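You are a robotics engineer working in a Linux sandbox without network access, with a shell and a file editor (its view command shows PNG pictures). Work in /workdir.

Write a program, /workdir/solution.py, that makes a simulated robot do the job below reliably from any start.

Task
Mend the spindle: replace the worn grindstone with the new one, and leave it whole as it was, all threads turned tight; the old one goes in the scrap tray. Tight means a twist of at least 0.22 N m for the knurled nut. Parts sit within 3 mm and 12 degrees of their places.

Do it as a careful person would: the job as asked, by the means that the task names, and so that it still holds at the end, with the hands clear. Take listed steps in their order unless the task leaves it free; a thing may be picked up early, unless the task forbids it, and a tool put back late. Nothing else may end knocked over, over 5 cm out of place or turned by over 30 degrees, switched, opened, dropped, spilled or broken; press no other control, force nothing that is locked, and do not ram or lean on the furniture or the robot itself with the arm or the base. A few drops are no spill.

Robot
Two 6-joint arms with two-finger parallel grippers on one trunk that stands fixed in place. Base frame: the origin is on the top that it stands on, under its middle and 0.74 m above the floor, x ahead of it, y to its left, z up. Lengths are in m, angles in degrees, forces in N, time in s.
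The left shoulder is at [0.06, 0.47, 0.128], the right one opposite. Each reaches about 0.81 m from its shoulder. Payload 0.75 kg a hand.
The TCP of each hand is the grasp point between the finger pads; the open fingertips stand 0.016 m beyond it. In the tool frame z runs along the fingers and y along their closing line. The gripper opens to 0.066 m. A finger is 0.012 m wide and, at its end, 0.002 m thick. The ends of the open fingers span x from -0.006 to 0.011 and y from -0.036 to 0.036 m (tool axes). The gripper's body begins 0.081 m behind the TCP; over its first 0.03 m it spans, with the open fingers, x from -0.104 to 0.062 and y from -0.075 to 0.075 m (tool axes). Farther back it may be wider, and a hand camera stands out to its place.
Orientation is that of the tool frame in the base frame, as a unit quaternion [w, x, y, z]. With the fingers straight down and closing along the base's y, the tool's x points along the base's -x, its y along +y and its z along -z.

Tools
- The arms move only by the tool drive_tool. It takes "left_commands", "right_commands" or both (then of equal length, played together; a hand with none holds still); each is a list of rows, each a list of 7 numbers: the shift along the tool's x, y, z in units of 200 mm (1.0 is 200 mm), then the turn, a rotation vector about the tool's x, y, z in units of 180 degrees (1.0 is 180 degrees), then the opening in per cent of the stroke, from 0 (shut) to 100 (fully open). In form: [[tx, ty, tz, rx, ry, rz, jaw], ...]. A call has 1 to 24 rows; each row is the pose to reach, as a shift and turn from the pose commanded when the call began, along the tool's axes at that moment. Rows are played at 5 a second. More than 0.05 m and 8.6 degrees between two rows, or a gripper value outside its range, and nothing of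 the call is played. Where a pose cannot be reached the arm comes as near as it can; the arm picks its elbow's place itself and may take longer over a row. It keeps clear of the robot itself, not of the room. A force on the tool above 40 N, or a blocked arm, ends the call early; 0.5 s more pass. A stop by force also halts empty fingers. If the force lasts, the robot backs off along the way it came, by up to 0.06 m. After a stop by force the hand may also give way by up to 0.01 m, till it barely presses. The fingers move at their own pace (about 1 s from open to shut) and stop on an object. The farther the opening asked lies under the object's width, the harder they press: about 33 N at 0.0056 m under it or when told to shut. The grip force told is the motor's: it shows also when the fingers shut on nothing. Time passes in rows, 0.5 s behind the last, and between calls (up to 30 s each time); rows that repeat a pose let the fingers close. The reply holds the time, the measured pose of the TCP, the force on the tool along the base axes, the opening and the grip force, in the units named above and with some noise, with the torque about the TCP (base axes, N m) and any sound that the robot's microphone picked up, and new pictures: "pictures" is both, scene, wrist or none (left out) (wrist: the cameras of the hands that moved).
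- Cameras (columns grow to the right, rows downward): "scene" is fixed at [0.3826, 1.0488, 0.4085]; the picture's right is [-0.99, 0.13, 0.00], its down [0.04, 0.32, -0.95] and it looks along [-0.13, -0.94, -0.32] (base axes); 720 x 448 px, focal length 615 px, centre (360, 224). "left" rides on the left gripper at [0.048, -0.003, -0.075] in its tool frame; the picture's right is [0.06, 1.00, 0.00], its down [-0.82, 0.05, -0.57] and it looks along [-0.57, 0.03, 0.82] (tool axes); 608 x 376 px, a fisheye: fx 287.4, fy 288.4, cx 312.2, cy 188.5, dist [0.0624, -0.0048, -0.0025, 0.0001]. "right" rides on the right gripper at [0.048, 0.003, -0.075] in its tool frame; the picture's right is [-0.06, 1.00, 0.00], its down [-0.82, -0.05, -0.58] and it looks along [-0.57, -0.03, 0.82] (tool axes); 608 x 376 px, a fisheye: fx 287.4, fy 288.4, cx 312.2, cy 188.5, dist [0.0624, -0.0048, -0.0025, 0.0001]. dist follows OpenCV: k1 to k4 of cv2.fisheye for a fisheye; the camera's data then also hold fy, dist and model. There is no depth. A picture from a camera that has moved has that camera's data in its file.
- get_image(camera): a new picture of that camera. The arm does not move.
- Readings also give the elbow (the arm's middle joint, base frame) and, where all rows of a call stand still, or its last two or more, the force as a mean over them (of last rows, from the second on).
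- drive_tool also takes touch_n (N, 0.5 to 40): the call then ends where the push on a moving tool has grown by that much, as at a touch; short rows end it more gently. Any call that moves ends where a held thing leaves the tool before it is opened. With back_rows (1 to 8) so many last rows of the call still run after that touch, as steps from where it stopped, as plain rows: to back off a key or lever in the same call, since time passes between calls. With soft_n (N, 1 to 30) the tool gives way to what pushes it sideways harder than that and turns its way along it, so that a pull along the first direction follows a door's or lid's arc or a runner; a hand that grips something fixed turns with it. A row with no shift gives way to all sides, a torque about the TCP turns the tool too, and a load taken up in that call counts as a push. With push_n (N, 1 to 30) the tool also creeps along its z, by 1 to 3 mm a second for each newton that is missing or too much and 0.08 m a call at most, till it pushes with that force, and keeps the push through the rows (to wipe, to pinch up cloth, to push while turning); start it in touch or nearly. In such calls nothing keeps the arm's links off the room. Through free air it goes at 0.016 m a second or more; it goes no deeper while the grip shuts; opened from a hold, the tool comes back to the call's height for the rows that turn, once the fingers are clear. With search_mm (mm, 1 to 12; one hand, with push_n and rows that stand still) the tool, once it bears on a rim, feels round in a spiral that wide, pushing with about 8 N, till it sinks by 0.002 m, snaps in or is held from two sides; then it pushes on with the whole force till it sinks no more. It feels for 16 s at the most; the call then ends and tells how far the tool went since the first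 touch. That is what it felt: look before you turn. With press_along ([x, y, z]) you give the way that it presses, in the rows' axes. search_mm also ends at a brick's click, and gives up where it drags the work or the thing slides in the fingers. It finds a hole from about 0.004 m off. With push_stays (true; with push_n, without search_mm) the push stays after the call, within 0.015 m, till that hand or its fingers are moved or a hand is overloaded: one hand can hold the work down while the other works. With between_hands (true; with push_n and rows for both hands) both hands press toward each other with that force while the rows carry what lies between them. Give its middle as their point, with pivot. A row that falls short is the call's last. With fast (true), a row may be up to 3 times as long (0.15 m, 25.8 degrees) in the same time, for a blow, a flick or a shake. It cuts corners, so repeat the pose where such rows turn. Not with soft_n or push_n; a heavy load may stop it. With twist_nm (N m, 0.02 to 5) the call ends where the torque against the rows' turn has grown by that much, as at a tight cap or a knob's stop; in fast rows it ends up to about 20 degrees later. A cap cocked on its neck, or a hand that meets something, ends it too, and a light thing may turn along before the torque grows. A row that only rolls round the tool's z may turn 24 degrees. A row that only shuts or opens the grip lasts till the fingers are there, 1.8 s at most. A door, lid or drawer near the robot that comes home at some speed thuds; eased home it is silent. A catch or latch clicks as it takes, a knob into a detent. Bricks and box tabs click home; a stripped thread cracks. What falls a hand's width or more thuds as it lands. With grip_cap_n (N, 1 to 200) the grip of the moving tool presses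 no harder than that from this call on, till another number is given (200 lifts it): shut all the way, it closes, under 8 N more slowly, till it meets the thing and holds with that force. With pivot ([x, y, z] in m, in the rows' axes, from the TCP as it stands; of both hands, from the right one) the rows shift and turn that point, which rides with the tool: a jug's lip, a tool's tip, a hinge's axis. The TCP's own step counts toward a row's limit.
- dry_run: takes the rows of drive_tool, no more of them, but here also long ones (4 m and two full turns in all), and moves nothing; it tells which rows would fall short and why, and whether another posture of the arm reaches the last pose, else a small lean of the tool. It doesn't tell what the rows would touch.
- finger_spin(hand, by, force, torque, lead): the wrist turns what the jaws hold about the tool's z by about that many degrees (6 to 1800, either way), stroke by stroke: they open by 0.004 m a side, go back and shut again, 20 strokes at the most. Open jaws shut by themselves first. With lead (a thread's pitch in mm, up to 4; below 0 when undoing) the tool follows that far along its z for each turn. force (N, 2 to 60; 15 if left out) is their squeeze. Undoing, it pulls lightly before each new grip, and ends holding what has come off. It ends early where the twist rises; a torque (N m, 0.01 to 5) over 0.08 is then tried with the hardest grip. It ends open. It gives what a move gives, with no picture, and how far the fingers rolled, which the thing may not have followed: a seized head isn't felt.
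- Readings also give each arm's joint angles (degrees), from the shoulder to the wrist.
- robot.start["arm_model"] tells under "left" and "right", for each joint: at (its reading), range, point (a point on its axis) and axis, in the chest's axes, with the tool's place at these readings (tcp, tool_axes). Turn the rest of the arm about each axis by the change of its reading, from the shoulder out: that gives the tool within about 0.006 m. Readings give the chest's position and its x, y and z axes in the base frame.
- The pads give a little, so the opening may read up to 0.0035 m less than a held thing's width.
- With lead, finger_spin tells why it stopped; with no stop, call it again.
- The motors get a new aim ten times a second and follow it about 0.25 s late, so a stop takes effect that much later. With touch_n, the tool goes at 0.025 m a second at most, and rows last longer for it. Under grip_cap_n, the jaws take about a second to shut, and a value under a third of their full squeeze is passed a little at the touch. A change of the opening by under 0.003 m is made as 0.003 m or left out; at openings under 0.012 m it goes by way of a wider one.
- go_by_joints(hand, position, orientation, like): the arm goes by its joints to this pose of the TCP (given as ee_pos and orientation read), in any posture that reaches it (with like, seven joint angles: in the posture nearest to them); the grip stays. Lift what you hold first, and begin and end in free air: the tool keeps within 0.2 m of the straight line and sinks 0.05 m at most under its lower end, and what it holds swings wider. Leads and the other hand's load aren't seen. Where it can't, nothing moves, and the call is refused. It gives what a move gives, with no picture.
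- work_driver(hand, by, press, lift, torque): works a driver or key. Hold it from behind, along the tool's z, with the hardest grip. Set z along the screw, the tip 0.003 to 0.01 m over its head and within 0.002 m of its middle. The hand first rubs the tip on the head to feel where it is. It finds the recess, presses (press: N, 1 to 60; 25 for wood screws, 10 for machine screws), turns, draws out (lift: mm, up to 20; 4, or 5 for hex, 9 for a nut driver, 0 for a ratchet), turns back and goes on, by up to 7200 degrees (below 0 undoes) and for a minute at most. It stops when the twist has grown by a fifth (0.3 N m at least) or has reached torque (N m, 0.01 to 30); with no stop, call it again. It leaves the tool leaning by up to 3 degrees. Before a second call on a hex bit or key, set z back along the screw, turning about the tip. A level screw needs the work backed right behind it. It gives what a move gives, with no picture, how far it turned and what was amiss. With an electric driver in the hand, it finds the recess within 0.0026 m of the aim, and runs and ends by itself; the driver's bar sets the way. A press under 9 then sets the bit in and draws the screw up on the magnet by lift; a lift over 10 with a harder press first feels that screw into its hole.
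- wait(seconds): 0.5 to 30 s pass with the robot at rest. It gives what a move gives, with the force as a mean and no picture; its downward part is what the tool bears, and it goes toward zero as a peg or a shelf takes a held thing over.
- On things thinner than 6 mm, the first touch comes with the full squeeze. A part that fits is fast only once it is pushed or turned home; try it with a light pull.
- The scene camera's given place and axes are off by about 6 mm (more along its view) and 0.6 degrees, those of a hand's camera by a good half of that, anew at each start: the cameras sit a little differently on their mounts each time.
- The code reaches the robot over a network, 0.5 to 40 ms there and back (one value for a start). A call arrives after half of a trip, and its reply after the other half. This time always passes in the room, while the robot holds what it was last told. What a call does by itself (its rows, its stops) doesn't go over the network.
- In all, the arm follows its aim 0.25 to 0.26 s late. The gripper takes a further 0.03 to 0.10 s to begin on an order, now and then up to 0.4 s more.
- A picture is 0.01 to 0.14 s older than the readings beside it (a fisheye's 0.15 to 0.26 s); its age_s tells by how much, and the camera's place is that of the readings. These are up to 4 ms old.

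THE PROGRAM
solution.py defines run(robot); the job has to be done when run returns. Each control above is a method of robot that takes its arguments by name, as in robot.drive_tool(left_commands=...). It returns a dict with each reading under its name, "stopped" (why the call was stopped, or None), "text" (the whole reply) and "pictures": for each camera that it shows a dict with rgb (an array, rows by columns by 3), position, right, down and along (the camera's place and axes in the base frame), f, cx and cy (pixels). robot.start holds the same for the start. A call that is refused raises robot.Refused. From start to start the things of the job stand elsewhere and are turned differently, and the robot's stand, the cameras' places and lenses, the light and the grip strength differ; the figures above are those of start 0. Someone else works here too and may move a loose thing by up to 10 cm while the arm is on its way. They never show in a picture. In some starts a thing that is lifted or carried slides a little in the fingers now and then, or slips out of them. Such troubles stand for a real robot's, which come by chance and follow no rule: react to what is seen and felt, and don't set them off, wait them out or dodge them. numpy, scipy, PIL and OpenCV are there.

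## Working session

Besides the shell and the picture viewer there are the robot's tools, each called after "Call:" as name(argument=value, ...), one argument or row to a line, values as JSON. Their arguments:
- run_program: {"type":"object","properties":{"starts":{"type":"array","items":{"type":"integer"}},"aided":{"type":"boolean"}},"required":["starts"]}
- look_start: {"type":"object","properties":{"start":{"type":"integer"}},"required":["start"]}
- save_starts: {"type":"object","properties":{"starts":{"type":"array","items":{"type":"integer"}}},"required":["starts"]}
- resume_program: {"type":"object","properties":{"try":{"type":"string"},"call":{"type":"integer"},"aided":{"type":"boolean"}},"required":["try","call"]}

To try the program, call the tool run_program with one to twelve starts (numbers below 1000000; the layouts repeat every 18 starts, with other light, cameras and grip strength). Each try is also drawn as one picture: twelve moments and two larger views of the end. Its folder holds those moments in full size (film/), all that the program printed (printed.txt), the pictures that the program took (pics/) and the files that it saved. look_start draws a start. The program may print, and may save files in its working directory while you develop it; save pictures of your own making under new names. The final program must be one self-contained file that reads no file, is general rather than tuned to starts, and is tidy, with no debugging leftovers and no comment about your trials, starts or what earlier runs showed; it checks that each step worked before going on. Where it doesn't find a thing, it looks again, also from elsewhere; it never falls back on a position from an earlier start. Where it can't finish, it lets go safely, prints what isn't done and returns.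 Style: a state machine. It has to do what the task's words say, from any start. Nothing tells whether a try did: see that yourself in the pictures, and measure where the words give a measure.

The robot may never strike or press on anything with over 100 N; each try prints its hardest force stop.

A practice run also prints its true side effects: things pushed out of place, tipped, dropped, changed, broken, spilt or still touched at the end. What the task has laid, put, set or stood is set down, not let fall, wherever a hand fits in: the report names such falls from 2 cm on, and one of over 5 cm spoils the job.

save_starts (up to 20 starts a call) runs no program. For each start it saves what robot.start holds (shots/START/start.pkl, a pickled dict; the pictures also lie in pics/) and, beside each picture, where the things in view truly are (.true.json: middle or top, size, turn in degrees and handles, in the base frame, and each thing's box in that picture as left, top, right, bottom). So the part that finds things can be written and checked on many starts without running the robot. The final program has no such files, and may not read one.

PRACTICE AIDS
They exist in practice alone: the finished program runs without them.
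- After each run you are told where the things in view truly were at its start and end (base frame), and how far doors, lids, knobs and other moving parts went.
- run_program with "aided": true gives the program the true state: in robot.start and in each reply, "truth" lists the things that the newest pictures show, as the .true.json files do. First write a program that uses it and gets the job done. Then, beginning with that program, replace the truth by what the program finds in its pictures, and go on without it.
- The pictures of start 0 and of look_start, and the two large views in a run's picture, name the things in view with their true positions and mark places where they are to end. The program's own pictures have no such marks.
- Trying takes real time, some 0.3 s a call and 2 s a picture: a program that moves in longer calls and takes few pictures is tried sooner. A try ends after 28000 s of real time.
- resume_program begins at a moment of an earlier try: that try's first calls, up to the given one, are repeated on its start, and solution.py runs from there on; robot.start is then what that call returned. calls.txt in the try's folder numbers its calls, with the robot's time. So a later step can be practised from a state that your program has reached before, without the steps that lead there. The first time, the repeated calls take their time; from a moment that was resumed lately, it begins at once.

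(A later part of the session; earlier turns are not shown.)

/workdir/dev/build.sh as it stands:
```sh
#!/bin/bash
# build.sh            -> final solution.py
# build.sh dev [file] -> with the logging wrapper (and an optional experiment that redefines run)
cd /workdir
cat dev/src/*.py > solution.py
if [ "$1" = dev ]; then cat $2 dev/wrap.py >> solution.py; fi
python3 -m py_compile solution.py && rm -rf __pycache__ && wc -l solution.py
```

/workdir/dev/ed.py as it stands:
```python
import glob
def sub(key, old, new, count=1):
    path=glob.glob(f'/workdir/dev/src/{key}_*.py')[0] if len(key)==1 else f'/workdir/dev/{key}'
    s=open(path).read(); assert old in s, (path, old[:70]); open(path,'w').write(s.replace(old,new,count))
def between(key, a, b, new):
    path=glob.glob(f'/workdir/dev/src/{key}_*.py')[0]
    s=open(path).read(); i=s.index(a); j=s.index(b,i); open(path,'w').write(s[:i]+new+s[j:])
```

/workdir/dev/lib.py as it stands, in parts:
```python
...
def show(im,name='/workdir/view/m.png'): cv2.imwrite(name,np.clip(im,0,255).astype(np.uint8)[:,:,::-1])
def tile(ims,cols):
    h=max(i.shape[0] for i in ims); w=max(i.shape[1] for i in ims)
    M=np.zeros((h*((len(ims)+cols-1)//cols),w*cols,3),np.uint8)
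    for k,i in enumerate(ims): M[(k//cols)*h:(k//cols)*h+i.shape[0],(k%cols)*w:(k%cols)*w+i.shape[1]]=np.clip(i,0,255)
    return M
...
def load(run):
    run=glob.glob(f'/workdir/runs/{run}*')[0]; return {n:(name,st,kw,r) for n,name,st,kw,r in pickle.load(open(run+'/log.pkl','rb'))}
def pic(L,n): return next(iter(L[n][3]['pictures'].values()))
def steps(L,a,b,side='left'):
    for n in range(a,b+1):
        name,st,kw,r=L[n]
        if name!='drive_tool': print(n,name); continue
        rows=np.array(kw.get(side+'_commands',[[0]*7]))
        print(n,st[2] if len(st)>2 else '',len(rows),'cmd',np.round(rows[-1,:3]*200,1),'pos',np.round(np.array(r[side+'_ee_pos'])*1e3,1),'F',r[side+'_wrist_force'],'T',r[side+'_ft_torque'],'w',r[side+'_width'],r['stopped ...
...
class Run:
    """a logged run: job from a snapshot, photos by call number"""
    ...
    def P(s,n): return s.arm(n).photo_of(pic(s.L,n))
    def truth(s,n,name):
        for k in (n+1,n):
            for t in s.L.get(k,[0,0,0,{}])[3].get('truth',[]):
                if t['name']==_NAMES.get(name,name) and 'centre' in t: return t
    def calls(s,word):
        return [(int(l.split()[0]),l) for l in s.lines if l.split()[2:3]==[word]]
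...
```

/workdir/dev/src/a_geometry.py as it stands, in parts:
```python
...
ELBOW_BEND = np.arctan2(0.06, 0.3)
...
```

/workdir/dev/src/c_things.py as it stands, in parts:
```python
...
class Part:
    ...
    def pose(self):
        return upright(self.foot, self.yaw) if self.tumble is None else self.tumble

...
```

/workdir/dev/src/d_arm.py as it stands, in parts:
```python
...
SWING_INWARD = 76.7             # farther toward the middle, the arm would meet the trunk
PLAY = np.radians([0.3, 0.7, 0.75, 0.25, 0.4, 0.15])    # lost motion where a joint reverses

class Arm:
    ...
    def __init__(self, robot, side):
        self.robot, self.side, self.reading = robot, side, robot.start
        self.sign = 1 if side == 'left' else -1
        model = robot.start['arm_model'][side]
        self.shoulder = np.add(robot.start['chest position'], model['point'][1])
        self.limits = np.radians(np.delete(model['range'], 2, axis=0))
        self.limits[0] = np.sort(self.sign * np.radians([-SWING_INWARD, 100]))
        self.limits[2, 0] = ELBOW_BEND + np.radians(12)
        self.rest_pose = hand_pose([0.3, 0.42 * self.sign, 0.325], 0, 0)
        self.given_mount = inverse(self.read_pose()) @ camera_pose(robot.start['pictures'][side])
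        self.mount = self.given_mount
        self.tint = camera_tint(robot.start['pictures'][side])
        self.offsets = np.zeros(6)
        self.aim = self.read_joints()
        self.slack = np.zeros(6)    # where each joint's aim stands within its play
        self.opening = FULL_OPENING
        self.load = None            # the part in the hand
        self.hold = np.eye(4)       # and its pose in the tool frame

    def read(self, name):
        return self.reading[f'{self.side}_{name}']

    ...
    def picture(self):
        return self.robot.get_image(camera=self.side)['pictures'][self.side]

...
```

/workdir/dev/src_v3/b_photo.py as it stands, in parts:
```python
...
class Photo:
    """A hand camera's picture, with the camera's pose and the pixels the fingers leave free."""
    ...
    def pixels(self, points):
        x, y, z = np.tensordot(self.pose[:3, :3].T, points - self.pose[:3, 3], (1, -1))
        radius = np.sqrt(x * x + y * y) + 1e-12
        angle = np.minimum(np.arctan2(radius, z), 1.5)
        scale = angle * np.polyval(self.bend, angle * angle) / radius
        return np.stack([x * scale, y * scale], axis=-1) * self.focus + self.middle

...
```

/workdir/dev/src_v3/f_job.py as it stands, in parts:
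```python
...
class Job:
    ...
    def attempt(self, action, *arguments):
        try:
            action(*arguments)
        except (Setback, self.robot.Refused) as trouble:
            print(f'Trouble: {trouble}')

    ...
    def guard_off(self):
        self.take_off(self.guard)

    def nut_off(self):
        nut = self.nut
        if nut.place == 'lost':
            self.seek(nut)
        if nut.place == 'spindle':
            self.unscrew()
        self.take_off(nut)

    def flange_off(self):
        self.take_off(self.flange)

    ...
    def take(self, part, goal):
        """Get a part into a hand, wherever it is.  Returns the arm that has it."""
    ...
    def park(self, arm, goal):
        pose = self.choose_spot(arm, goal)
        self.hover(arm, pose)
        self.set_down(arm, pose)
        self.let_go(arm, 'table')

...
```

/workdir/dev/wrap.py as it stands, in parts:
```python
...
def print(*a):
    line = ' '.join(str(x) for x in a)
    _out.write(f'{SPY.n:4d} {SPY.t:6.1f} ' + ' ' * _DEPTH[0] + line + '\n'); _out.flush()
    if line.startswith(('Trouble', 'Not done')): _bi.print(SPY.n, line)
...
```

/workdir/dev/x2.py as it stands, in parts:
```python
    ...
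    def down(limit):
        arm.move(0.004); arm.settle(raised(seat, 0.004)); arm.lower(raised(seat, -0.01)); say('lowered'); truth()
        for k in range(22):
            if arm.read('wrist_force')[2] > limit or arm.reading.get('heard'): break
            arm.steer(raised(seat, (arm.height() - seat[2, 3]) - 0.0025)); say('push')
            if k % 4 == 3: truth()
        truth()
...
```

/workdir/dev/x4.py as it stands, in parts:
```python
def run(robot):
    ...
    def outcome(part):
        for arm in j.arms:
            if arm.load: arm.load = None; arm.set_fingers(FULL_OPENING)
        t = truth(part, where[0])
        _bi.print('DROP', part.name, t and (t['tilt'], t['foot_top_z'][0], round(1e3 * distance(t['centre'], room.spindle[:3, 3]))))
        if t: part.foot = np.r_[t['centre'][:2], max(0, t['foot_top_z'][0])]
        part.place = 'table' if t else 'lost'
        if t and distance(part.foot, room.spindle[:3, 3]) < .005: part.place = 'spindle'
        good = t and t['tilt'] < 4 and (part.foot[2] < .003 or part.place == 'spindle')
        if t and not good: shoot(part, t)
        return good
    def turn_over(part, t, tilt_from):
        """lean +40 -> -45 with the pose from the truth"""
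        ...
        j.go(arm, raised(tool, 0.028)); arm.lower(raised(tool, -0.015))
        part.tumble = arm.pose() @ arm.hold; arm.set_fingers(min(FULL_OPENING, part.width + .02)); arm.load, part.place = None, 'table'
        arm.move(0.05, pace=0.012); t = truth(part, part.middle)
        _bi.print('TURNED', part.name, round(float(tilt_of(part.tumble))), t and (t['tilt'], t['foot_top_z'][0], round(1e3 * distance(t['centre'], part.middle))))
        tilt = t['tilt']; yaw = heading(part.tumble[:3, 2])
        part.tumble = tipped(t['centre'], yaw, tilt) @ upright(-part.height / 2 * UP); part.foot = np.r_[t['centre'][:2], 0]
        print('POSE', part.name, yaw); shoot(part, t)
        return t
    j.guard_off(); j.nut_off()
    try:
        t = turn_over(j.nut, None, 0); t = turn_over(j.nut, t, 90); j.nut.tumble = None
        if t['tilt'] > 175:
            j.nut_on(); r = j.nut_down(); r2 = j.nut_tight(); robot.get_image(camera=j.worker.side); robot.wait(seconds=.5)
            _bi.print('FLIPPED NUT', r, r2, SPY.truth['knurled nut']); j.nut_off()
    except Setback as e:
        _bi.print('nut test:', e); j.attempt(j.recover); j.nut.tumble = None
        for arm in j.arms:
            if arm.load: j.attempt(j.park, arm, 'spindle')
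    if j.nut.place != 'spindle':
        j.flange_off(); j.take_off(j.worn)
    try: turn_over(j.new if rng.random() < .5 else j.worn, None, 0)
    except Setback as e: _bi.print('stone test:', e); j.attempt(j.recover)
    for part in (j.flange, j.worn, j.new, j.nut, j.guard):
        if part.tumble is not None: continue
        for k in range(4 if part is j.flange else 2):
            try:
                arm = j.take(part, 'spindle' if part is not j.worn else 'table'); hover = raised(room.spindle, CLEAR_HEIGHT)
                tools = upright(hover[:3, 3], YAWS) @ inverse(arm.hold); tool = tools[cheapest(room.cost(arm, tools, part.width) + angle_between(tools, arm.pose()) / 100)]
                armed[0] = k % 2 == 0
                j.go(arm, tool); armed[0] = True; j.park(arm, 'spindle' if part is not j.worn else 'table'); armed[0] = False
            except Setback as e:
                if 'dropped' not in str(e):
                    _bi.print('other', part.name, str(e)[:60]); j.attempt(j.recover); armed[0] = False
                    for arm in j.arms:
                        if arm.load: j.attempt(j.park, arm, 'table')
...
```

```bash
cd /workdir && grep -v fit_part runs/034_start95/out.txt | sed -n '/turn_over/,$p' | cut -c1-170 | grep -v "travel\|look_at\|= \. *$" | head -60; for s in 91 94 102; do echo == $s; grep -v fit_part runs/034_start$s/out.txt | sed -n '/turn_over/,$p' | cut -c1-200 | head -9; done
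```

```text
 175  245.5 turn_over nut 1.1363994766166232 left (349.2,276.8,20.8) y-20/l40
 181  254.4 settle left (349.2,276.8,50.8) y-20/l40 = None miss (-0.1,-0.6,-0.1) 0.3deg
 189  260.4 lower left (349.2,276.8,20.8) y-20/l40 = False miss (-0.6,0.1,-0.5) F [1.9, -1.3, 2.6]
 190  261.7 width 0.0321
 202  275.1 lower left (334.4,294.5,10.7) y-70/l-45 = True miss (2.8,-1.0,17.2) F [0.5, -0.8, 8.6]
 207  281.6 POSE nut 110.57752323235037
 210  286.1 SHOT nut | 210
 213  288.9 SHOT nut | 213
 216  291.8 SHOT nut | 216
 219  296.1 SHOT nut | 219
 220  297.2 turn_over nut 40.19331945407552 left (343.3,284.9,27.0) y-69/l-0
 225  304.2 settle left (343.3,284.9,57.0) y-69/l-0 = None miss (-0.5,-0.2,0.2) 0.3deg
 233  310.3 lower left (343.3,284.9,27.0) y-69/l-0 = False miss (-0.5,-0.3,0.3) F [1.8, -0.8, 0.8]
 234  311.6 width 0.0321
 245  322.8 lower left (296.4,392.9,8.2) y-80/l-45 = True miss (1.3,0.2,18.0) F [2.5, 3.1, 5.6]
 250  329.1 POSE nut 100.79548519822964
 253  333.2 SHOT nut | 253
 256  335.6 SHOT nut | 256
 259  339.7 SHOT nut | 259
 262  343.6 SHOT nut | 262
 263  344.7 nut_on 
 263  344.7  bring nut spindle
 263  344.7   take nut spindle
 263  344.7    choose_grip nut spindle = (left, 0, 0) 
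 263  344.7    take_hold left nut 0 0
 265  347.1     spot . nut (304.0,391.0,0.0) 0.12 = True (296.1,392.4,-1.1) err(-7.9,1.4,-1.1) tilt 180 yaw 144.0
 271  352.7     settle left (298.6,392.4,34.9) y-0/l-0 = None miss (-0.2,0.0,0.9) 0.2deg
 272  352.7     spot . nut (296.1,392.4,-1.1) 0.03 = True (296.7,393.4,-1.4) err(-7.3,2.4,-1.4) tilt 180 yaw 144.0
 276  355.8     lower left (299.2,393.4,18.6) y-0/l-0 5 = False miss (-0.1,0.5,1.2) F [-1.0, -0.4, 4.1]
 278  357.2     check_hold left nut = . hold (2.4,0.1,19.6) w 0.033 tip 0.0 err(-7.0,2.0,-0.2) tilt 180 yaw 143.0
 278  357.2    = True w 0.033 hold (2.4,0.1,19.6)
 279  358.8   = left 
 279  358.8   fit_on left
 281  363.9    check_hold left nut = . hold (3.0,0.3,19.6) w 0.033 tip 0.5 err(-4.9,3.6,0.0) tilt 178 yaw -136.0
 281  363.9    slide_on left (243.2,183.3,121.4) y80/l0
 287  369.1     settle left (243.2,183.3,137.9) y80/l0 = None miss (-0.2,0.5,2.0) 0.3deg
 293  373.6     lower left (243.2,183.3,119.4) y80/l0 5 = False miss (-0.1,-0.2,0.1) F [0.7, -1.1, 2.4]
 293  373.6    = False 
 296  376.2    check_hold left nut = . hold (2.5,0.2,19.6) w 0.033 tip 0.2 err(-5.5,3.5,0.1) tilt 179 yaw -137.0
 296  376.2    slide_on left (244.8,182.8,121.4) y80/l0
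 302  381.5     settle left (244.8,182.8,137.9) y80/l0 = None miss (-0.3,-0.1,0.7) 0.5deg
 306  384.7     lower left (244.8,182.8,119.4) y80/l0 5 = True miss (0.5,0.1,10.7) F [0.2, -0.5, 6.7]
 306  384.7    = True 
 306  384.7   = True 
 306  384.7  = left 
 311  390.5  comes_up left 10 = True F [-2.3, -0.6, -3.9, -5.5, -5.0]
 312  391.6 recover 
 313  392.6 park left spindle
 313  392.6  choose_spot left spindle = (260.0,40.0,0.0)@-60 
 315  397.0  check_hold left nut = . hold (3.0,0.1,18.9) w 0.033 tip 0.1 err(-1.8,2.5,1.6) tilt 180 yaw 84.0
 315  397.0  set_down left (260.0,40.0,0.0)@-60
 324  404.1   lower left (261.4,37.3,0.9) y-60/l0 5 = True miss (0.9,-0.2,19.9) F [2.0, -4.0, 7.1]
 326  406.6  let_go left table = None 
 326  406.6 flange_off 
 326  406.6  take flange table
 326  406.6   choose_grip flange table = (left, -60, 0) 
 326  406.6   take_hold left flange -60 0
 329  409.9    track . flange = True (242.5,179.1,89.2) err(-4.5,2.1,3.2) tilt 0 yaw -135.0 stale
 332  412.9    settle left (243.8,176.9,125.2) y-60/l-0 = None miss (0.3,0.4,0.6) 0.1deg
 333  412.9    track . flange = True (243.0,179.3,88.3) err(-4.0,2.3,2.3) tilt 0 yaw -135.0 stale
== 91
 167  231.5 turn_over nut 1.6881906245340013 left (221.7,328.7,19.2) y80/l40
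 170  235.5 travel . left (221.7,328.7,89.2) y80/l40 = None miss (1.5,-1.5,1.0)
 173  238.2 settle left (221.7,328.7,49.2) y80/l40 = None miss (0.6,-0.2,0.2) 0.2deg
 182  244.6 recover 
 183  245.7 flange_off 
 183  245.7  take flange table
 183  245.7   choose_grip flange table = (left, -70, 0) 
 183  245.7   take_hold left flange -70 0
 185  252.4    travel . left (182.2,175.8,162.0) y-70/l-0 = None miss (-1.3,0.9,0.6)
== 94
 213  338.5 turn_over nut 0.2618681768459192 right (249.3,-20.9,23.0) y0/l40
 216  345.0 travel . left (300.0,420.0,325.0) y-0/l-0 = None miss (-6.5,-1.2,7.3)
 217  349.0 travel . right (249.3,-20.9,93.0) y0/l40 = None miss (0.1,2.7,-5.4)
 220  351.7 settle right (249.3,-20.9,53.0) y0/l40 = None miss (-0.3,0.4,-0.8) 0.2deg
 228  357.7 lower right (249.3,-20.9,23.0) y0/l40 = False miss (-0.1,-0.2,-0.0) F [1.2, 0.7, 1.7]
 229  359.3 width 0.0
 231  365.4 travel . right (312.3,-14.2,55.4) y60/l-45 = None miss (1.2,-2.3,6.8)
 250  382.3 recover 
 253  386.4 flange_off 
== 102
 161  240.8 turn_over nut 1.2082767913047125 right (217.6,29.5,21.0) y-110/l40
 164  247.0 travel . left (300.0,420.0,325.0) y-0/l-0 = None miss (-3.3,-1.5,6.0)
 164  247.0 recover 
 166  249.8 flange_off 
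 166  249.8  take flange table
 166  249.8   choose_grip flange table = (left, -60, 0) 
 166  249.8   take_hold left flange -60 0
 167  252.8    travel . left (251.4,179.5,162.0) y-60/l-0 = None miss (0.7,1.6,-3.4)
 168  252.8    track . flange = True (250.7,182.5,89.1) err(3.7,5.5,3.1) tilt 0 yaw -135.0
```

```bash
cd /workdir && for s in 90 97 100 103 104; do echo == $s; grep -v fit_part runs/034_start$s/out.txt | sed -n '/ nut_on/,/recover/p' | cut -c1-170 | grep "lower\|slide_on\|comes_up\|feel"; done; cat > /tmp/t3.py <<'E'
exec(open('/workdir/dev/lib.py').read())
L=load('034_start91'); steps(L,174,181); print(L[181][3]['text'][:900]); print(L[181][3]['left_joint angles'])
E
python3 /tmp/t3.py | cut -c1-700
```

```text
== 90
 274  347.9     lower left (325.0,457.4,18.1) y-30/l-0 5 = False miss (0.4,0.4,0.7) F [1.3, -0.1, 2.1]
 280  357.8    slide_on left (250.5,181.9,121.8) y90/l-0
 288  363.8     lower left (250.5,181.9,119.8) y90/l-0 5 = False miss (-0.2,-0.5,-0.3) F [1.2, 0.1, 1.7]
 291  366.4    slide_on left (252.4,182.2,121.7) y90/l-0
 298  371.9     lower left (252.4,182.2,119.7) y90/l-0 5 = True miss (0.6,-0.2,10.4) F [-1.5, 2.4, 3.6]
 302  376.8  comes_up left 10 = True F [3.6, -1.6, -0.2, -3.8, -4.8]
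== 97
 288  360.9     lower left (299.9,346.9,16.6) y20/l-0 5 = True miss (0.7,0.1,1.7) F [-0.7, -0.8, 14.3]
 293  367.9    slide_on left (252.8,183.6,121.7) y80/l-0
 304  376.6     lower left (252.8,183.6,119.7) y80/l-0 5 = False miss (0.2,-0.5,1.1) F [-0.6, -1.4, 1.8]
 307  379.1    slide_on left (254.9,183.6,121.7) y80/l-0
 321  390.3     lower left (254.9,183.6,119.7) y80/l-0 5 = True miss (1.1,-0.5,9.6) F [-0.7, 3.8, 7.5]
 326  396.1  comes_up left 10 = True F [-0.8, -0.3, -4.1, -4.8, -4.3]
== 100
 271  360.0     lower left (300.4,393.6,18.3) y-0/l-0 5 = False miss (-0.0,0.6,0.9) F [2.1, -0.9, 4.2]
 276  367.7    slide_on left (248.6,184.7,123.9) y80/l-0
 284  373.9     lower left (248.6,184.7,121.9) y80/l-0 5 = False miss (-0.1,0.3,-0.3) F [1.0, -0.1, 3.1]
 287  376.5    slide_on left (250.5,184.9,123.5) y80/l-0
 294  382.1     lower left (250.5,184.9,121.5) y80/l-0 5 = True miss (-0.0,-0.3,9.8) F [-1.3, 2.1, 2.4]
 298  387.1  comes_up left 10 = True F [2.4, 0.0, 1.1, -3.9, -4.5]
== 103
 334  425.7     lower right (327.0,9.1,18.9) y-20/l5 5 = False miss (0.6,-0.6,0.6) F [1.3, 1.1, 1.0]
 339  433.5    slide_on right (173.3,-29.7,123.4) y90/l5
 349  441.7     lower right (173.3,-29.7,121.4) y90/l5 5 = False miss (-0.4,0.1,-1.3) F [1.4, 6.2, 1.5]
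 352  444.2    slide_on right (175.2,-29.8,122.8) y90/l5
 360  450.3     lower right (175.2,-29.8,120.8) y90/l5 5 = True miss (-0.5,0.1,9.3) F [0.4, -2.8, 5.6]
 364  455.6  comes_up right 10 = True F [5.6, -0.1, -0.8, -6.7, -5.4]
== 104
 267  340.3     lower left (509.4,234.6,22.0) y30/l-0 5 = False miss (-0.5,-0.2,-0.7) F [0.2, 0.2, 0.8]
 272  347.3    slide_on left (252.2,183.8,121.5) y90/l0
 280  353.3     lower left (252.2,183.8,119.5) y90/l0 5 = False miss (-0.3,0.0,-0.0) F [0.0, -0.8, 1.1]
 283  355.9    slide_on left (253.9,184.2,121.4) y90/l0
 293  363.9     lower left (253.9,184.2,119.4) y90/l0 5 = True miss (0.1,-0.8,10.2) F [-3.2, 2.6, 3.4]
 297  368.8  comes_up left 10 = True F [3.4, -2.4, 1.0, -5.5, -4.8]
174 follow 1 cmd [-2.4  0.6  3. ] pos [216.7 328.   43. ] F [0.8, -0.4, 3.4] T [0.02, 0.0, -0.1] w 0.0532 
175 follow 1 cmd [-2.2  0.1  3.3] pos [217.3 327.8  39.6] F [1.5, 0.9, 2.6] T [-0.06, 0.11, -0.13] w 0.0532 
176 follow 1 cmd [-1.5  1.2  3.9] pos [216.9 326.7  35.4] F [1.1, 0.6, 2.0] T [-0.06, 0.08, -0.16] w 0.0532 
177 follow 1 cmd [-3.5  0.   2.1] pos [216.3 326.8  34.9] F [0.4, 0.6, 2.6] T [-0.02, 0.08, -0.12] w 0.0532 
178 follow 1 cmd [-2.8  0.2  2.7] pos [216.2 326.8  34.7] F [0.6, 1.8, 1.9] T [-0.03, 0.09, -0.12] w 0.0532 
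179 follow 1 cmd [-2.9  0.2  2.7] pos [216.1 326.8  34.7] F [0.4, 0.9, 2.4] T [-0.06, 0.11, -0.11] w 0.0532 
180 follow 1 cmd [-3.   0.3  2.7] pos [216.2 326.8  34.4] F [0.5, -0.2, 1.7] T [-0.03, 0.1, -0.14] w 0.0532 
181 follow 1 cmd [-3.   0.5  2.7] pos [216.2 326.5  34.2] F [0.8, 0.5, 2.8] T [-0.03, 0.1, -0.07] w 0.0532 
t: 243.9
left_ee_pos: [0.2162, 0.3265, 0.0342]
left_orientation: [-0.268, -0.579, 0.74, -0.213]
left_wrist_force: [0.8, 0.5, 2.8]
left_ft_torque: [-0.03, 0.1, -0.07]
left_width: 0.0532
left_gripper_force: 0.1
left_joint angles: [5.6, -8.2, 0.0, 153.5, 51.4, 54.7, 43.3]
left_elbow: [0.0759, 0.4679, 0.4327]
left hand out of reach, approached as far as the arm can: row 1 (row 1: the arm would meet the robot's body; short by 0.005 m and 0.0 degrees)
right_ee_pos: [0.2959, -0.4121, 0.3304]
right_orientation: [0.003, 0.006, 1.0, 0.019]
right_wrist_force: [-0.1, -0.3, 0.3]
right_ft_torque: [0.02, 0.02, -0.04]
right_width: 0.0661
right_gripper_force: 0.0
right_joint angles: [12.1, -19.3, 0.0, 90.0, 2.2, 108.5, 13.4]
right_elbow: [0.0181, -0.479, 0.431]
left joints allow a turn about the tool's z of: [0.0, -30.0]
chest position: [0.0, 0.0001, 0.1281]
chest axes: [[1.0, 0.0, 0.0], [0.0, 1.0, 0.0],
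[5.6, -8.2, 0.0, 153.5, 51.4, 54.7, 43.3]
```

```bash
cd /workdir && cat > /tmp/t2.py <<'E'
exec(open('/workdir/dev/lib.py').read())
rows=[]
for s in (90,95,97,100,103,104):
    R=Run(f'034_start{s}'); up=[];down=[];edge=[]
    for n,(name,st,kw,r) in R.L.items():
        if name=='get_image' and kw['camera']!='scene' and n>100:
            t=R.truth(n,'nut')
            if not t: continue
            ph=R.P(n); c=np.array(t['centre']); uv=ph.pixels(c); d=np.linalg.norm(c-ph.pose[:3,3])
            if d<0.3 and 40<uv[0]<568 and 30<uv[1]<350:
                h=int(0.028/d*287); x,y=uv.astype(int); im=pic(R.L,n)['rgb'][max(0,y-h):y+h,max(0,x-h):x+h]
                im=cv2.resize(im,(160,160),interpolation=cv2.INTER_CUBIC); cv2.putText(im,f"{n} t{t['tilt']}",(2,14),0,.5,(255,0,0),1)
                (up if t['tilt']<10 else down if t['tilt']>170 else edge).append(im)
    blank=np.zeros((160,160,3),np.uint8)
    rows+=(up[-3:]+[blank]*3)[:3]+(edge[1:3]+[blank]*2)[:2]+(down[2:7]+[blank]*5)[:5]
show(tile(rows,10))
E
python3 /tmp/t2.py
```

```text
(no output)
```

View /workdir/view/m.png

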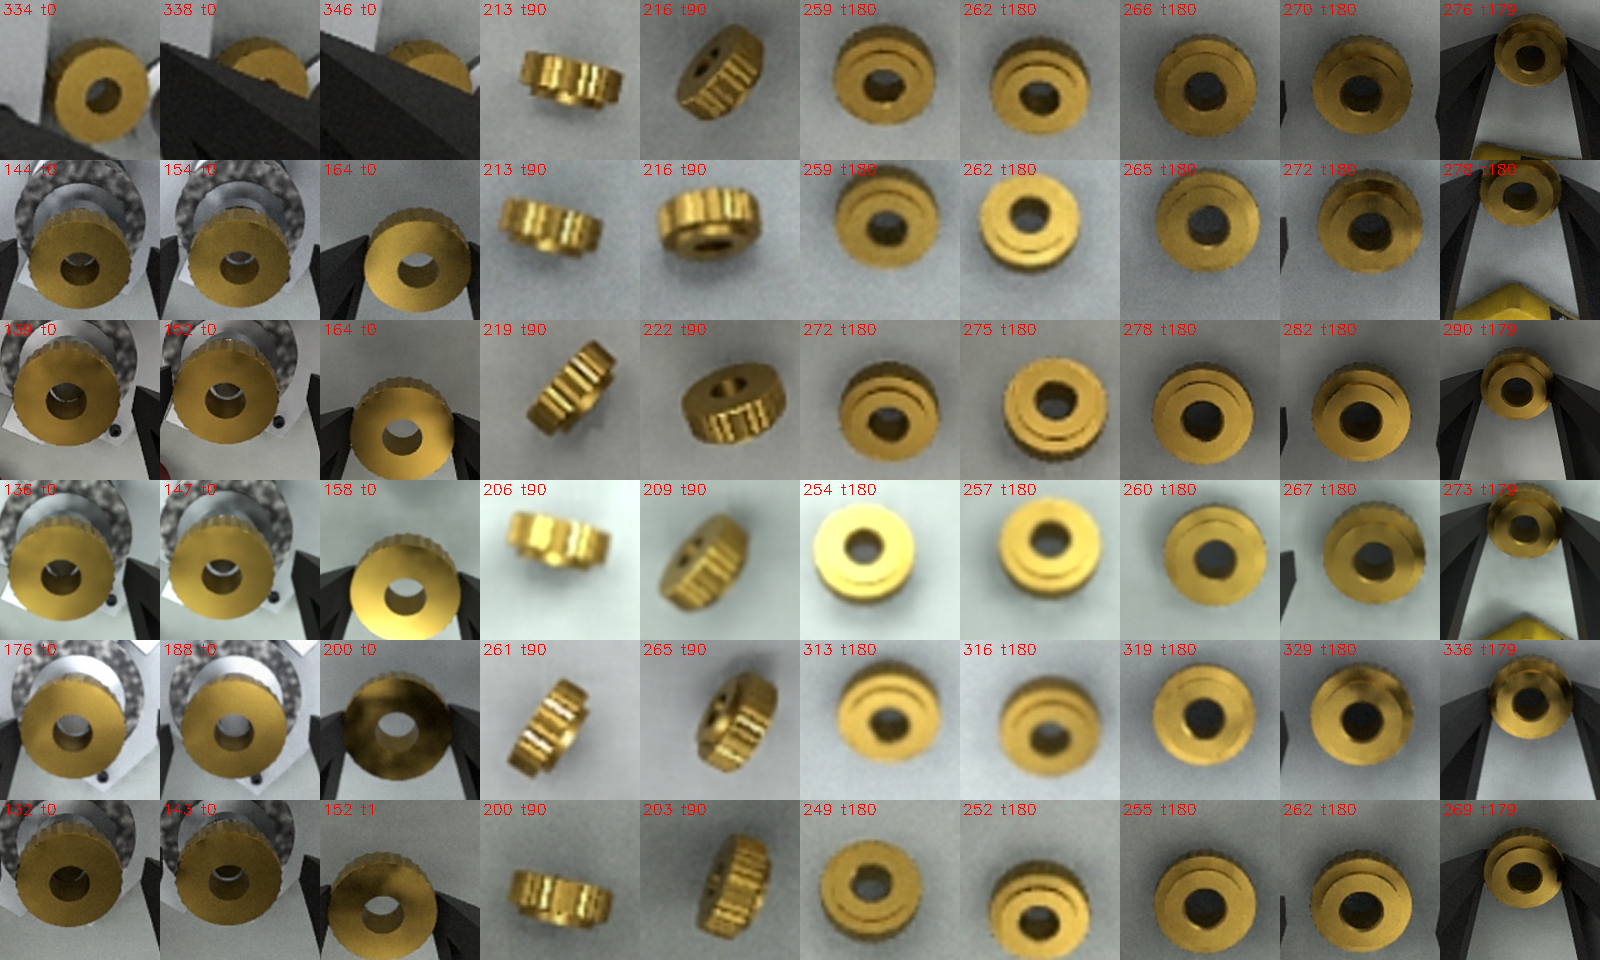

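```bash
cd /workdir
python3 - <<'E'
s=open('/workdir/dev/x4.py').read()
a=s.index("    try:\n        t = turn_over(j.nut"); b=s.index("    for part in (j.flange, j.worn")
s=s[:a]+'''    j.flange_off(); arm = j.take(j.worn, 'table'); j.park(arm, 'table'); only = [arm]
    stone = j.worn
    if rng.random() < .5:
        try: arm = j.take(j.new, 'table'); j.park(arm, 'table'); stone = j.new; only = [arm]
        except Setback as e: _bi.print('new:', e); j.attempt(j.recover)
    try: turn_over(stone, None, 0)
    except Setback as e:
        _bi.print('stone test:', e); j.attempt(j.recover)
        for arm in j.arms:
            if arm.load: j.attempt(j.park, arm, 'table')
'''+s[b:]
s=s.replace("for arm in j.arms:\n            grips","for arm in only:\n            grips").replace("'spindle' if part is not j.worn else 'table'","'table'")
s=s.replace("    j.guard_off(); j.nut_off()\n","    for f in (j.guard_off, j.nut_off):\n        for _ in range(2):\n            try: f(); break\n            except Setback: j.attempt(j.recover)\n")
s=s.replace("j.flange_off(); arm","j.attempt(j.flange_off); j.attempt(j.recover); arm")
open('/workdir/dev/x4.py','w').write(s)
E
cat > /tmp/t4.py <<'E'
exec(open('/workdir/dev/lib.py').read())
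for d in sorted(glob.glob('/workdir/runs/032_start*')):
    L=load(d.split('/')[-1]); m=max((r[s+'_joint angles'][3],n) for n,(name,st,kw,r) in L.items() if 't' in r and 'left_joint angles' in r for s in('left','right'))
    print(d[-7:],m,L[m[1]][1][2:5],sum("robot's body" in r.get('text','') for _,_,_,r in L.values()))
E
python3 /tmp/t4.py
```

```text
start23 (132.3, 507) ['take_hold', 'take', 'bring'] 0
start31 (120.4, 609) ['take_hold', 'take', 'bring'] 0
start40 (136.0, 308) ['take_hold', 'take', 'bring'] 0
start54 (138.5, 454) ['take_hold', 'take', 'bring'] 0
start57 (144.8, 308) ['let_go', 'worn_out', 'run'] 0
start60 (141.0, 243) ['let_go', 'park', 'take_off'] 0
start61 (144.3, 304) ['take_hold', 'take', 'bring'] 0
start64 (132.3, 495) ['take_hold', 'take', 'bring'] 0
start65 (131.6, 491) ['take_hold', 'take', 'bring'] 0
start68 (138.0, 63) ['let_go', 'park', 'take_off'] 0
start70 (138.4, 290) ['take_hold', 'take', 'bring'] 0
start71 (132.6, 265) ['take_hold', 'take', 'bring'] 0
```

```bash
cd /workdir && python3 - <<'E'
exec(open('/workdir/dev/ed.py').read())
sub('d','''        self.limits[2, 0] = ELBOW_BEND + np.radians(12)
''','''        self.limits[2] = ELBOW_BEND + np.radians(ELBOW_RANGE)
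''')
sub('d','''PLAY = np''','''ELBOW_RANGE = (12, 140)         # short of the stretched arm, and of the hand meeting the shoulder
PLAY = np''')
E
dev/build.sh dev dev/x4.py
```

```text
1987 solution.py
```

Call:
run_program(
  starts=[90,91,92,93,94,95,97,100,102,103,104,107],
  aided=true,
)

```text
start 90: the program ran to its end; ended at 568 s after 462 calls; force stops 0; side effects: wh worn was dropped, not set down; picture: runs/035_start90/film.png
truly, at the start (base frame, m): new grindstone middle [0.165, 0.057, 0.013], turned 56.0 degrees; clamp flange middle [0.247, 0.177, 0.093], turned -135.0 degrees; knurled nut middle [0.247, 0.177, 0.107], turned -135.0 degrees; wheel guard middle [0.248, 0.177, 0.08], turned -135.0 degrees; worn grindstone middle [0.247, 0.177, 0.074], turned -135.0 degrees; scrap tray top [0.453, 0.396, 0.004], turned -135.0 degrees; scrap tray middle [0.453, 0.396, 0.011], turned -135.0 degrees; leaflet middle [0.398, 0.029, 0.133], turned -136.0 degrees
truly, at the end (base frame, m): new grindstone middle [0.374, 0.516, 0.029], turned -130.0 degrees; clamp flange middle [0.148, 0.192, 0.008], turned -28.0 degrees; wheel guard middle [0.219, 0.326, 0.031], turned -164.0 degrees; worn grindstone middle [0.391, 0.197, 0.013], turned -119.0 degrees; scrap tray top [0.453, 0.396, 0.004], turned -135.0 degrees; scrap tray middle [0.453, 0.396, 0.011], turned -135.0 degrees
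TURNED new stone 86 (90, -0.01, 9)
DROP flange (175, -0.001, 103)
DROP worn stone (18, -0.004, 141)
DROP nut (180, 0.0, 135)
DROP guard (80, -0.018, 150)
calls 462 t 567.8 real 948 from 13:22:22 cpu 50

start 91: the program ran to its end; ended at 284 s after 213 calls; force stops 0; side effects: none; picture: runs/035_start91/film.png
truly, at the start (base frame, m): new grindstone middle [0.23, 0.049, 0.013], turned -135.0 degrees; clamp flange middle [0.177, 0.177, 0.093], turned -135.0 degrees; wheel guard middle [0.177, 0.177, 0.08], turned -135.0 degrees; worn grindstone middle [0.177, 0.177, 0.074], turned -135.0 degrees; scrap tray top [0.382, 0.396, 0.004], turned -135.0 degrees; scrap tray middle [0.382, 0.396, 0.011], turned -135.0 degrees; leaflet middle [0.289, -0.129, 0.133], turned -140.0 degrees
truly, at the end (base frame, m): new grindstone middle [0.23, 0.049, 0.013], turned -135.0 degrees; clamp flange middle [0.257, 0.419, 0.007], turned -116.0 degrees; knurled nut middle [0.215, 0.318, 0.007], turned -68.0 degrees; wheel guard middle [0.354, 0.199, 0.068], turned -136.0 degrees; worn grindstone middle [0.466, 0.27, 0.013], turned -142.0 degrees; scrap tray top [0.382, 0.396, 0.004], turned -135.0 degrees; scrap tray middle [0.382, 0.396, 0.011], turned -135.0 degrees; leaflet middle [0.289, -0.129, 0.133], turned -140.0 degrees
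^^^^^^^^^^^^^^^^^^^^^^^^^^^^^^^^^^^^^^^^^^^^^^^^^^^^^^^^^^^^^^^^^
  File "solution.py", line 799, in follow
    return self.drive(np.r_[rows, np.tile(rows[-1], (rest, 1))], **options)
           ~~~~~~~~~~^^^^^^^^^^^^^^^^^^^^^^^^^^^^^^^^^^^^^^^^^^^^^^^^^^^^^^
  File "solution.py", line 1799, in drive
    return plain(arm, aims, **o)
  File "solution.py", line 777, in drive
    raise Setback(f'the {self.side} arm did not get there: {stop}')
<run_path>.Setback: the left arm did not get there: stopped in row 24 (left hand): the held thing left the tool; the commanded pose is now the measured one

calls 213 t 284.1 real 536 from 13:23:36 cpu 39

start 92: the program ran to its end; ended at 270 s after 193 calls; force stops 0; side effects: wh worn is still touched; picture: runs/035_start92/film.png
truly, at the start (base frame, m): new grindstone middle [0.192, 0.027, 0.013], turned 18.0 degrees; clamp flange middle [0.247, 0.177, 0.093], turned -135.0 degrees; wheel guard middle [0.248, 0.177, 0.08], turned -135.0 degrees; worn grindstone middle [0.247, 0.177, 0.074], turned -135.0 degrees; scrap tray top [0.453, 0.396, 0.004], turned -135.0 degrees; scrap tray middle [0.453, 0.396, 0.011], turned -135.0 degrees; leaflet middle [0.527, 0.04, 0.133], turned -146.0 degrees
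truly, at the end (base frame, m): new grindstone middle [0.192, 0.027, 0.013], turned 18.0 degrees; clamp flange middle [0.484, 0.26, 0.061], turned -125.0 degrees; knurled nut middle [0.389, 0.22, 0.007], turned -96.0 degrees; wheel guard middle [0.243, 0.359, 0.068], turned -135.0 degrees; worn grindstone middle [0.484, 0.26, 0.041], turned -125.0 degrees; scrap tray top [0.453, 0.396, 0.004], turned -135.0 degrees; scrap tray middle [0.453, 0.396, 0.011], turned -135.0 degrees; leaflet middle [0.527, 0.04, 0.133], turned -146.0 degrees
172 Trouble: the left arm did not get there: stopped in row 5 (left hand): the held thing left the tool; the commanded pose is now the measured one
^^^^^^^^^^^^^^
  File "solution.py", line 1937, in traced
    try: r = fn(*a, **k)
             ~~^^^^^^^^^
  File "solution.py", line 1693, in park
    self.hover(arm, pose)
    ~~~~~~~~~~^^^^^^^^^^^
  File "solution.py", line 1700, in hover
    return self.check_hold(arm, arm.load)
           ~~~~~~~~~~~~~~~^^^^^^^^^^^^^^^
  File "solution.py", line 1937, in traced
    try: r = fn(*a, **k)
             ~~^^^^^^^^^
  File "solution.py", line 1465, in check_hold
    raise Setback(f'the {part.name} does not sit well in the hand')
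<run_path>.Setback: the worn stone does not sit well in the hand

calls 193 t 269.9 real 533 from 13:22:56 cpu 41

start 93: the program ran to its end; ended at 689 s after 531 calls; force stops 0; side effects: none; picture: runs/035_start93/film.png
truly, at the start (base frame, m): new grindstone middle [0.183, 0.276, 0.013], turned -14.0 degrees; clamp flange middle [0.15, 0.0, 0.093], turned 90.0 degrees; wheel guard middle [0.15, 0.0, 0.08], turned 90.0 degrees; worn grindstone middle [0.15, 0.0, 0.074], turned 90.0 degrees; scrap tray top [0.16, -0.3, 0.004], turned 90.0 degrees; scrap tray middle [0.16, -0.3, 0.011], turned 90.0 degrees
truly, at the end (base frame, m): new grindstone middle [0.129, 0.245, 0.029], turned 121.0 degrees; clamp flange middle [0.156, 0.064, 0.019], turned 86.0 degrees; knurled nut middle [0.276, 0.132, 0.007], turned -74.0 degrees; wheel guard middle [0.458, 0.188, 0.068], turned 20.0 degrees; worn grindstone middle [0.217, 0.198, 0.013], turned 130.0 degrees; scrap tray top [0.16, -0.3, 0.004], turned 90.0 degrees; scrap tray middle [0.16, -0.3, 0.011], turned 90.0 degrees
TURNED new stone 86 (90, -0.011, 2)
DROP flange (0, 0.012, 63)
other worn stone no pose within reach is clear of the things around
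DROP nut (0, 0.0, 155)
DROP nut (0, 0.0, 182)
other guard no pose within reach is clear of the things around
calls 531 t 689.5 real 1076 from 13:22:22 cpu 54

start 94: the program ran to its end; ended at 594 s after 460 calls; force stops 0; side effects: none; picture: runs/035_start94/film.png
truly, at the start (base frame, m): new grindstone middle [0.169, 0.275, 0.013], turned -93.0 degrees; clamp flange middle [0.15, 0.1, 0.093], turned 90.0 degrees; wheel guard middle [0.15, 0.1, 0.08], turned 90.0 degrees; worn grindstone middle [0.15, 0.1, 0.074], turned 90.0 degrees; scrap tray top [0.16, -0.2, 0.004], turned 90.0 degrees; scrap tray middle [0.16, -0.2, 0.011], turned 90.0 degrees
truly, at the end (base frame, m): new grindstone middle [0.237, 0.323, 0.013], turned -94.0 degrees; clamp flange middle [0.113, 0.257, 0.007], turned -99.0 degrees; knurled nut middle [0.221, -0.057, 0.007], turned 55.0 degrees; wheel guard middle [0.139, 0.102, 0.068], turned 73.0 degrees; worn grindstone middle [0.407, 0.001, 0.029], turned 121.0 degrees; scrap tray top [0.16, -0.2, 0.004], turned 90.0 degrees; scrap tray middle [0.16, -0.2, 0.011], turned 90.0 degrees
TURNED worn stone 86 (90, -0.01, 8)
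DROP flange (180, 0.0, 163)
other new stone no pose within reach is clear of the things around
other nut no pose within reach is clear of the things around
DROP guard (53, -0.003, 12)
calls 460 t 593.9 real 922 from 13:23:38 cpu 46

start 95: the program ran to its end; ended at 629 s after 506 calls; force stops 0; side effects: wh guard is still touched; picture: runs/035_start95/film.png
truly, at the start (base frame, m): new grindstone middle [0.115, 0.082, 0.013], turned 161.0 degrees; clamp flange middle [0.247, 0.177, 0.093], turned -135.0 degrees; knurled nut middle [0.247, 0.177, 0.107], turned -135.0 degrees; wheel guard middle [0.248, 0.177, 0.08], turned -135.0 degrees; worn grindstone middle [0.247, 0.177, 0.074], turned -135.0 degrees; scrap tray top [0.453, 0.396, 0.004], turned -135.0 degrees; scrap tray middle [0.453, 0.396, 0.011], turned -135.0 degrees
truly, at the end (base frame, m): new grindstone middle [0.287, 0.052, 0.013], turned -93.0 degrees; clamp flange middle [0.247, 0.177, 0.068], turned 164.0 degrees; knurled nut middle [0.306, 0.194, 0.019], turned -92.0 degrees; wheel guard middle [0.11, 0.304, 0.043], turned 3.0 degrees; worn grindstone middle [0.213, -0.054, 0.029], turned 139.0 degrees; scrap tray top [0.453, 0.396, 0.004], turned -135.0 degrees; scrap tray middle [0.453, 0.396, 0.011], turned -135.0 degrees
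TURNED worn stone 86 (90, -0.01, 4)
DROP flange (0, 0.0, 104)
DROP flange (0, 0.061, 5)
DROP new stone (0, 0.0, 121)
DROP new stone (180, 0.0, 133)
DROP nut (0, 0.012, 66)
DROP guard (0, 0.0, 122)
DROP guard (84, -0.017, 183)
calls 506 t 629.1 real 949 from 13:23:34 cpu 53

start 97: the program ran to its end; ended at 576 s after 478 calls; force stops 0; side effects: none; picture: runs/035_start97/film.png
truly, at the start (base frame, m): new grindstone middle [0.112, 0.027, 0.013], turned -164.0 degrees; clamp flange middle [0.247, 0.177, 0.093], turned -135.0 degrees; wheel guard middle [0.248, 0.177, 0.08], turned -135.0 degrees; worn grindstone middle [0.247, 0.177, 0.074], turned -135.0 degrees; scrap tray top [0.453, 0.396, 0.004], turned -135.0 degrees; scrap tray middle [0.453, 0.396, 0.011], turned -135.0 degrees; leaflet middle [0.377, 0.01, 0.133], turned -139.0 degrees
truly, at the end (base frame, m): new grindstone middle [0.286, 0.514, 0.029], turned 29.0 degrees; clamp flange middle [0.315, 0.193, 0.022], turned -36.0 degrees; knurled nut middle [0.308, 0.258, 0.007], turned 36.0 degrees; wheel guard middle [0.084, 0.102, 0.037], turned 35.0 degrees; worn grindstone middle [0.416, 0.281, 0.029], turned -141.0 degrees; scrap tray top [0.453, 0.396, 0.004], turned -135.0 degrees; scrap tray middle [0.453, 0.396, 0.011], turned -135.0 degrees
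TURNED new stone 85 (90, -0.01, 9)
DROP flange (0, 0.0, 152)
DROP flange (8, 0.012, 63)
DROP worn stone (90, -0.002, 192)
DROP nut (180, 0.0, 96)
DROP guard (90, -0.01, 186)
calls 478 t 575.9 real 905 from 13:22:55 cpu 51

start 100: the program ran to its end; ended at 698 s after 566 calls; force stops 0; side effects: wh worn was dropped, not set down; picture: runs/035_start100/film.png
truly, at the start (base frame, m): new grindstone middle [0.133, 0.004, 0.013], turned 78.0 degrees; clamp flange middle [0.247, 0.177, 0.093], turned -135.0 degrees; knurled nut middle [0.247, 0.177, 0.107], turned -135.0 degrees; wheel guard middle [0.248, 0.177, 0.08], turned -135.0 degrees; worn grindstone middle [0.247, 0.177, 0.074], turned -135.0 degrees; scrap tray top [0.453, 0.396, 0.004], turned -135.0 degrees; scrap tray middle [0.453, 0.396, 0.011], turned -135.0 degrees
truly, at the end (base frame, m): new grindstone middle [0.175, 0.07, 0.013], turned 149.0 degrees; clamp flange middle [0.269, 0.113, 0.019], turned -125.0 degrees; knurled nut middle [0.293, 0.203, 0.019], turned -110.0 degrees; wheel guard middle [-0.14, 0.104, 0.037], turned -48.0 degrees; worn grindstone middle [0.209, 0.09, 0.034], turned 131.0 degrees; scrap tray top [0.453, 0.396, 0.004], turned -135.0 degrees; scrap tray middle [0.453, 0.396, 0.011], turned -135.0 degrees
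stone test: the right arm finds no free way
DROP flange (0, 0.012, 73)
DROP worn stone (0, 0.0, 146)
DROP worn stone (158, 0.01, 100)
other new stone the new stone does not sit well in the hand
DROP nut (0, 0.0, 95)
DROP nut (0, 0.012, 49)
DROP guard (0, 0.0, 143)
DROP guard (90, -0.01, 396)
calls 566 t 697.5 real 1028 from 13:23:39 cpu 57

start 102: the program ran to its end; ended at 541 s after 443 calls; force stops 0; side effects: none; picture: runs/035_start102/film.png
truly, at the start (base frame, m): new grindstone middle [0.115, 0.068, 0.013], turned -106.0 degrees; clamp flange middle [0.247, 0.177, 0.093], turned -135.0 degrees; knurled nut middle [0.247, 0.177, 0.107], turned -135.0 degrees; wheel guard middle [0.248, 0.177, 0.08], turned -135.0 degrees; worn grindstone middle [0.247, 0.177, 0.074], turned -135.0 degrees; scrap tray top [0.453, 0.396, 0.004], turned -135.0 degrees; scrap tray middle [0.453, 0.396, 0.011], turned -135.0 degrees; leaflet middle [0.46, 0.069, 0.133], turned -116.0 degrees
truly, at the end (base frame, m): new grindstone middle [0.179, 0.141, 0.041], turned -116.0 degrees; clamp flange middle [0.218, 0.426, 0.007], turned -103.0 degrees; knurled nut middle [0.235, -0.018, 0.007], turned -131.0 degrees; wheel guard middle [0.201, 0.327, 0.031], turned -136.0 degrees; worn grindstone middle [0.318, 0.453, 0.029], turned -160.0 degrees; scrap tray top [0.453, 0.396, 0.004], turned -135.0 degrees; scrap tray middle [0.453, 0.396, 0.011], turned -135.0 degrees; leaflet middle [0.462, 0.068, 0.133], turned -116.0 degrees
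193 Trouble: the left arm did not get there: stopped in row 5 (left hand): the held thing left the tool; the commanded pose is now the measured one
TURNED worn stone 86 (90, -0.005, 2)
other flange the fingers have not closed on the flange
DROP new stone (90, 0.006, 81)
DROP nut (0, 0.0, 186)
other nut no pose within reach is clear of the things around
DROP guard (80, -0.018, 154)
calls 443 t 541.4 real 895 from 13:22:22 cpu 49

start 103: the program ran to its end; ended at 583 s after 488 calls; force stops 0; side effects: none; picture: runs/035_start103/film.png
truly, at the start (base frame, m): new grindstone middle [0.198, 0.14, 0.013], turned 20.0 degrees; clamp flange middle [0.177, -0.035, 0.093], turned 135.0 degrees; knurled nut middle [0.177, -0.035, 0.107], turned 135.0 degrees; wheel guard middle [0.177, -0.036, 0.08], turned 135.0 degrees; worn grindstone middle [0.177, -0.035, 0.074], turned 135.0 degrees; scrap tray top [0.396, -0.24, 0.004], turned 135.0 degrees; scrap tray middle [0.396, -0.24, 0.011], turned 135.0 degrees
truly, at the end (base frame, m): new grindstone middle [0.264, 0.097, 0.013], turned 31.0 degrees; clamp flange middle [0.234, -0.114, 0.013], turned -147.0 degrees; knurled nut middle [0.17, 0.391, 0.017], turned 125.0 degrees; wheel guard middle [0.157, -0.212, 0.037], turned -173.0 degrees; worn grindstone middle [0.466, -0.034, 0.029], turned 58.0 degrees; scrap tray top [0.396, -0.24, 0.004], turned 135.0 degrees; scrap tray middle [0.396, -0.24, 0.011], turned 135.0 degrees
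TURNED worn stone 86 (90, -0.01, 4)
DROP flange (21, -0.001, 100)
other new stone no pose within reach is clear of the things around
DROP nut (90, -0.007, 426)
DROP guard (90, -0.01, 178)
calls 488 t 583.1 real 927 from 13:22:58 cpu 48

start 104: the program ran to its end; ended at 599 s after 494 calls; force stops 0; side effects: wh worn was dropped, not set down; picture: runs/035_start104/film.png
truly, at the start (base frame, m): new grindstone middle [0.108, -0.063, 0.013], turned -173.0 degrees; clamp flange middle [0.247, 0.177, 0.093], turned -135.0 degrees; wheel guard middle [0.248, 0.177, 0.08], turned -135.0 degrees; worn grindstone middle [0.247, 0.177, 0.074], turned -135.0 degrees; scrap tray top [0.453, 0.396, 0.004], turned -135.0 degrees; scrap tray middle [0.453, 0.396, 0.011], turned -135.0 degrees
truly, at the end (base frame, m): new grindstone middle [0.165, -0.186, 0.028], turned 30.0 degrees; clamp flange middle [0.225, 0.119, 0.019], turned 146.0 degrees; knurled nut middle [0.359, 0.245, 0.007], turned -2.0 degrees; wheel guard middle [0.312, 0.384, 0.037], turned 0.0 degrees; worn grindstone middle [0.416, 0.164, 0.028], turned 112.0 degrees; scrap tray top [0.484, 0.396, 0.004], turned -133.0 degrees; scrap tray middle [0.484, 0.396, 0.011], turned -133.0 degrees
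TURNED new stone 86 (90, -0.012, 3)
DROP flange (0, 0.012, 67)
DROP worn stone (90, -0.012, 159)
DROP nut (0, 0.0, 117)
DROP nut (180, 0.0, 126)
DROP guard (90, -0.01, 213)
calls 494 t 598.6 real 983 from 13:22:22 cpu 53

start 107: the program ran to its end; ended at 619 s after 465 calls; force stops 0; side effects: none; picture: runs/035_start107/film.png
truly, at the start (base frame, m): new grindstone middle [0.073, 0.101, 0.013], turned -167.0 degrees; clamp flange middle [0.248, -0.106, 0.093], turned 135.0 degrees; wheel guard middle [0.247, -0.106, 0.08], turned 135.0 degrees; worn grindstone middle [0.248, -0.106, 0.074], turned 135.0 degrees; scrap tray top [0.481, -0.301, 0.004], turned 127.0 degrees; leaflet middle [0.174, -0.282, 0.133], turned 149.0 degrees; scrap tray middle [0.481, -0.301, 0.011], turned 127.0 degrees
truly, at the end (base frame, m): new grindstone middle [0.159, -0.066, 0.022], turned -175.0 degrees; clamp flange middle [0.521, -0.422, 0.007], turned -53.0 degrees; knurled nut middle [0.412, -0.493, 0.007], turned -43.0 degrees; wheel guard middle [0.362, -0.255, 0.037], turned -123.0 degrees; worn grindstone middle [0.553, -0.515, 0.028], turned 129.0 degrees; scrap tray top [0.5, -0.296, 0.004], turned 115.0 degrees; leaflet middle [0.17, -0.287, 0.133], turned 147.0 degrees; scrap tray middle [0.5, -0.296, 0.011], turned 115.0 degrees
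TURNED worn stone 86 (90, -0.012, 21)
DROP flange (180, 0.0, 417)
DROP new stone (21, -0.004, 101)
DROP nut (0, 0.0, 116)
DROP nut (0, 0.0, 422)
DROP guard (90, -0.01, 188)
calls 465 t 618.6 real 955 from 13:23:02 cpu 61
```

```bash
cd /workdir && cat > dev/shots.py <<'E'
"""dataset of tumbled-part photos from runs 034/035 -> dev/tumbled.pkl"""
exec(open('/workdir/dev/lib.py').read())
out=[]
for d in sorted(glob.glob('/workdir/runs/03[45]_start*')):
    name=d.split('/')[-1]; R=Run(name)
    for n,l in R.calls('SHOT'):
        part=l.split('SHOT')[1].split('|')[0].strip()
        t=R.truth(n,part)
        if t is None: continue
        ph=R.P(n); a=R.arm(n)
        out.append(dict(run=name,n=n,part=part,truth=t,picture=pic(R.L,n),pose=ph.pose,free=ph.free.astype(np.uint8),tint=a.tint,gauged=a.side in [x.side for x in R.job.gauged],spindle=R.job.room.spindle,tray=R.job.room.tray,all=R.L[n+1][3].get('truth',[])))
pickle.dump(out,open('/workdir/dev/tumbled.pkl','wb')); print(len(out))
E
python3 dev/shots.py; cat >> dev/lib.py <<'E'
def shots(): return pickle.load(open('/workdir/dev/tumbled.pkl','rb'))
def shot_photo(s):
    ph=Photo(s['picture'],s['pose'],s['tint']); ph.free=s['free'].astype(np.float32); return ph
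def crop(ph,c,half,size=200,im=None):
    uv=ph.pixels(np.array(c)); h=half/np.linalg.norm(c-ph.pose[:3,3])*287; k=size/2/h
    M=np.float32([[k,0,size/2-k*uv[0]],[0,k,size/2-k*uv[1]]])
    return np.ascontiguousarray(np.clip(cv2.warpAffine(ph.rgb if im is None else im,M,(size,size),flags=cv2.INTER_CUBIC),0,255).astype(np.uint8)),M
E
cat > /tmp/t5.py <<'E'
exec(open('/workdir/dev/lib.py').read())
S=[s for s in shots() if s['part']=='guard']; ims=[]
for s in S:
    im,_=crop(shot_photo(s),s['truth']['centre'],.1,200); cv2.putText(im,f"{s['run'][9:]} t{s['truth']['tilt']}",(2,14),0,.5,(0,0,255),1); ims.append(im)
show(tile(ims,8))
E
python3 /tmp/t5.py
```

```text
216
```

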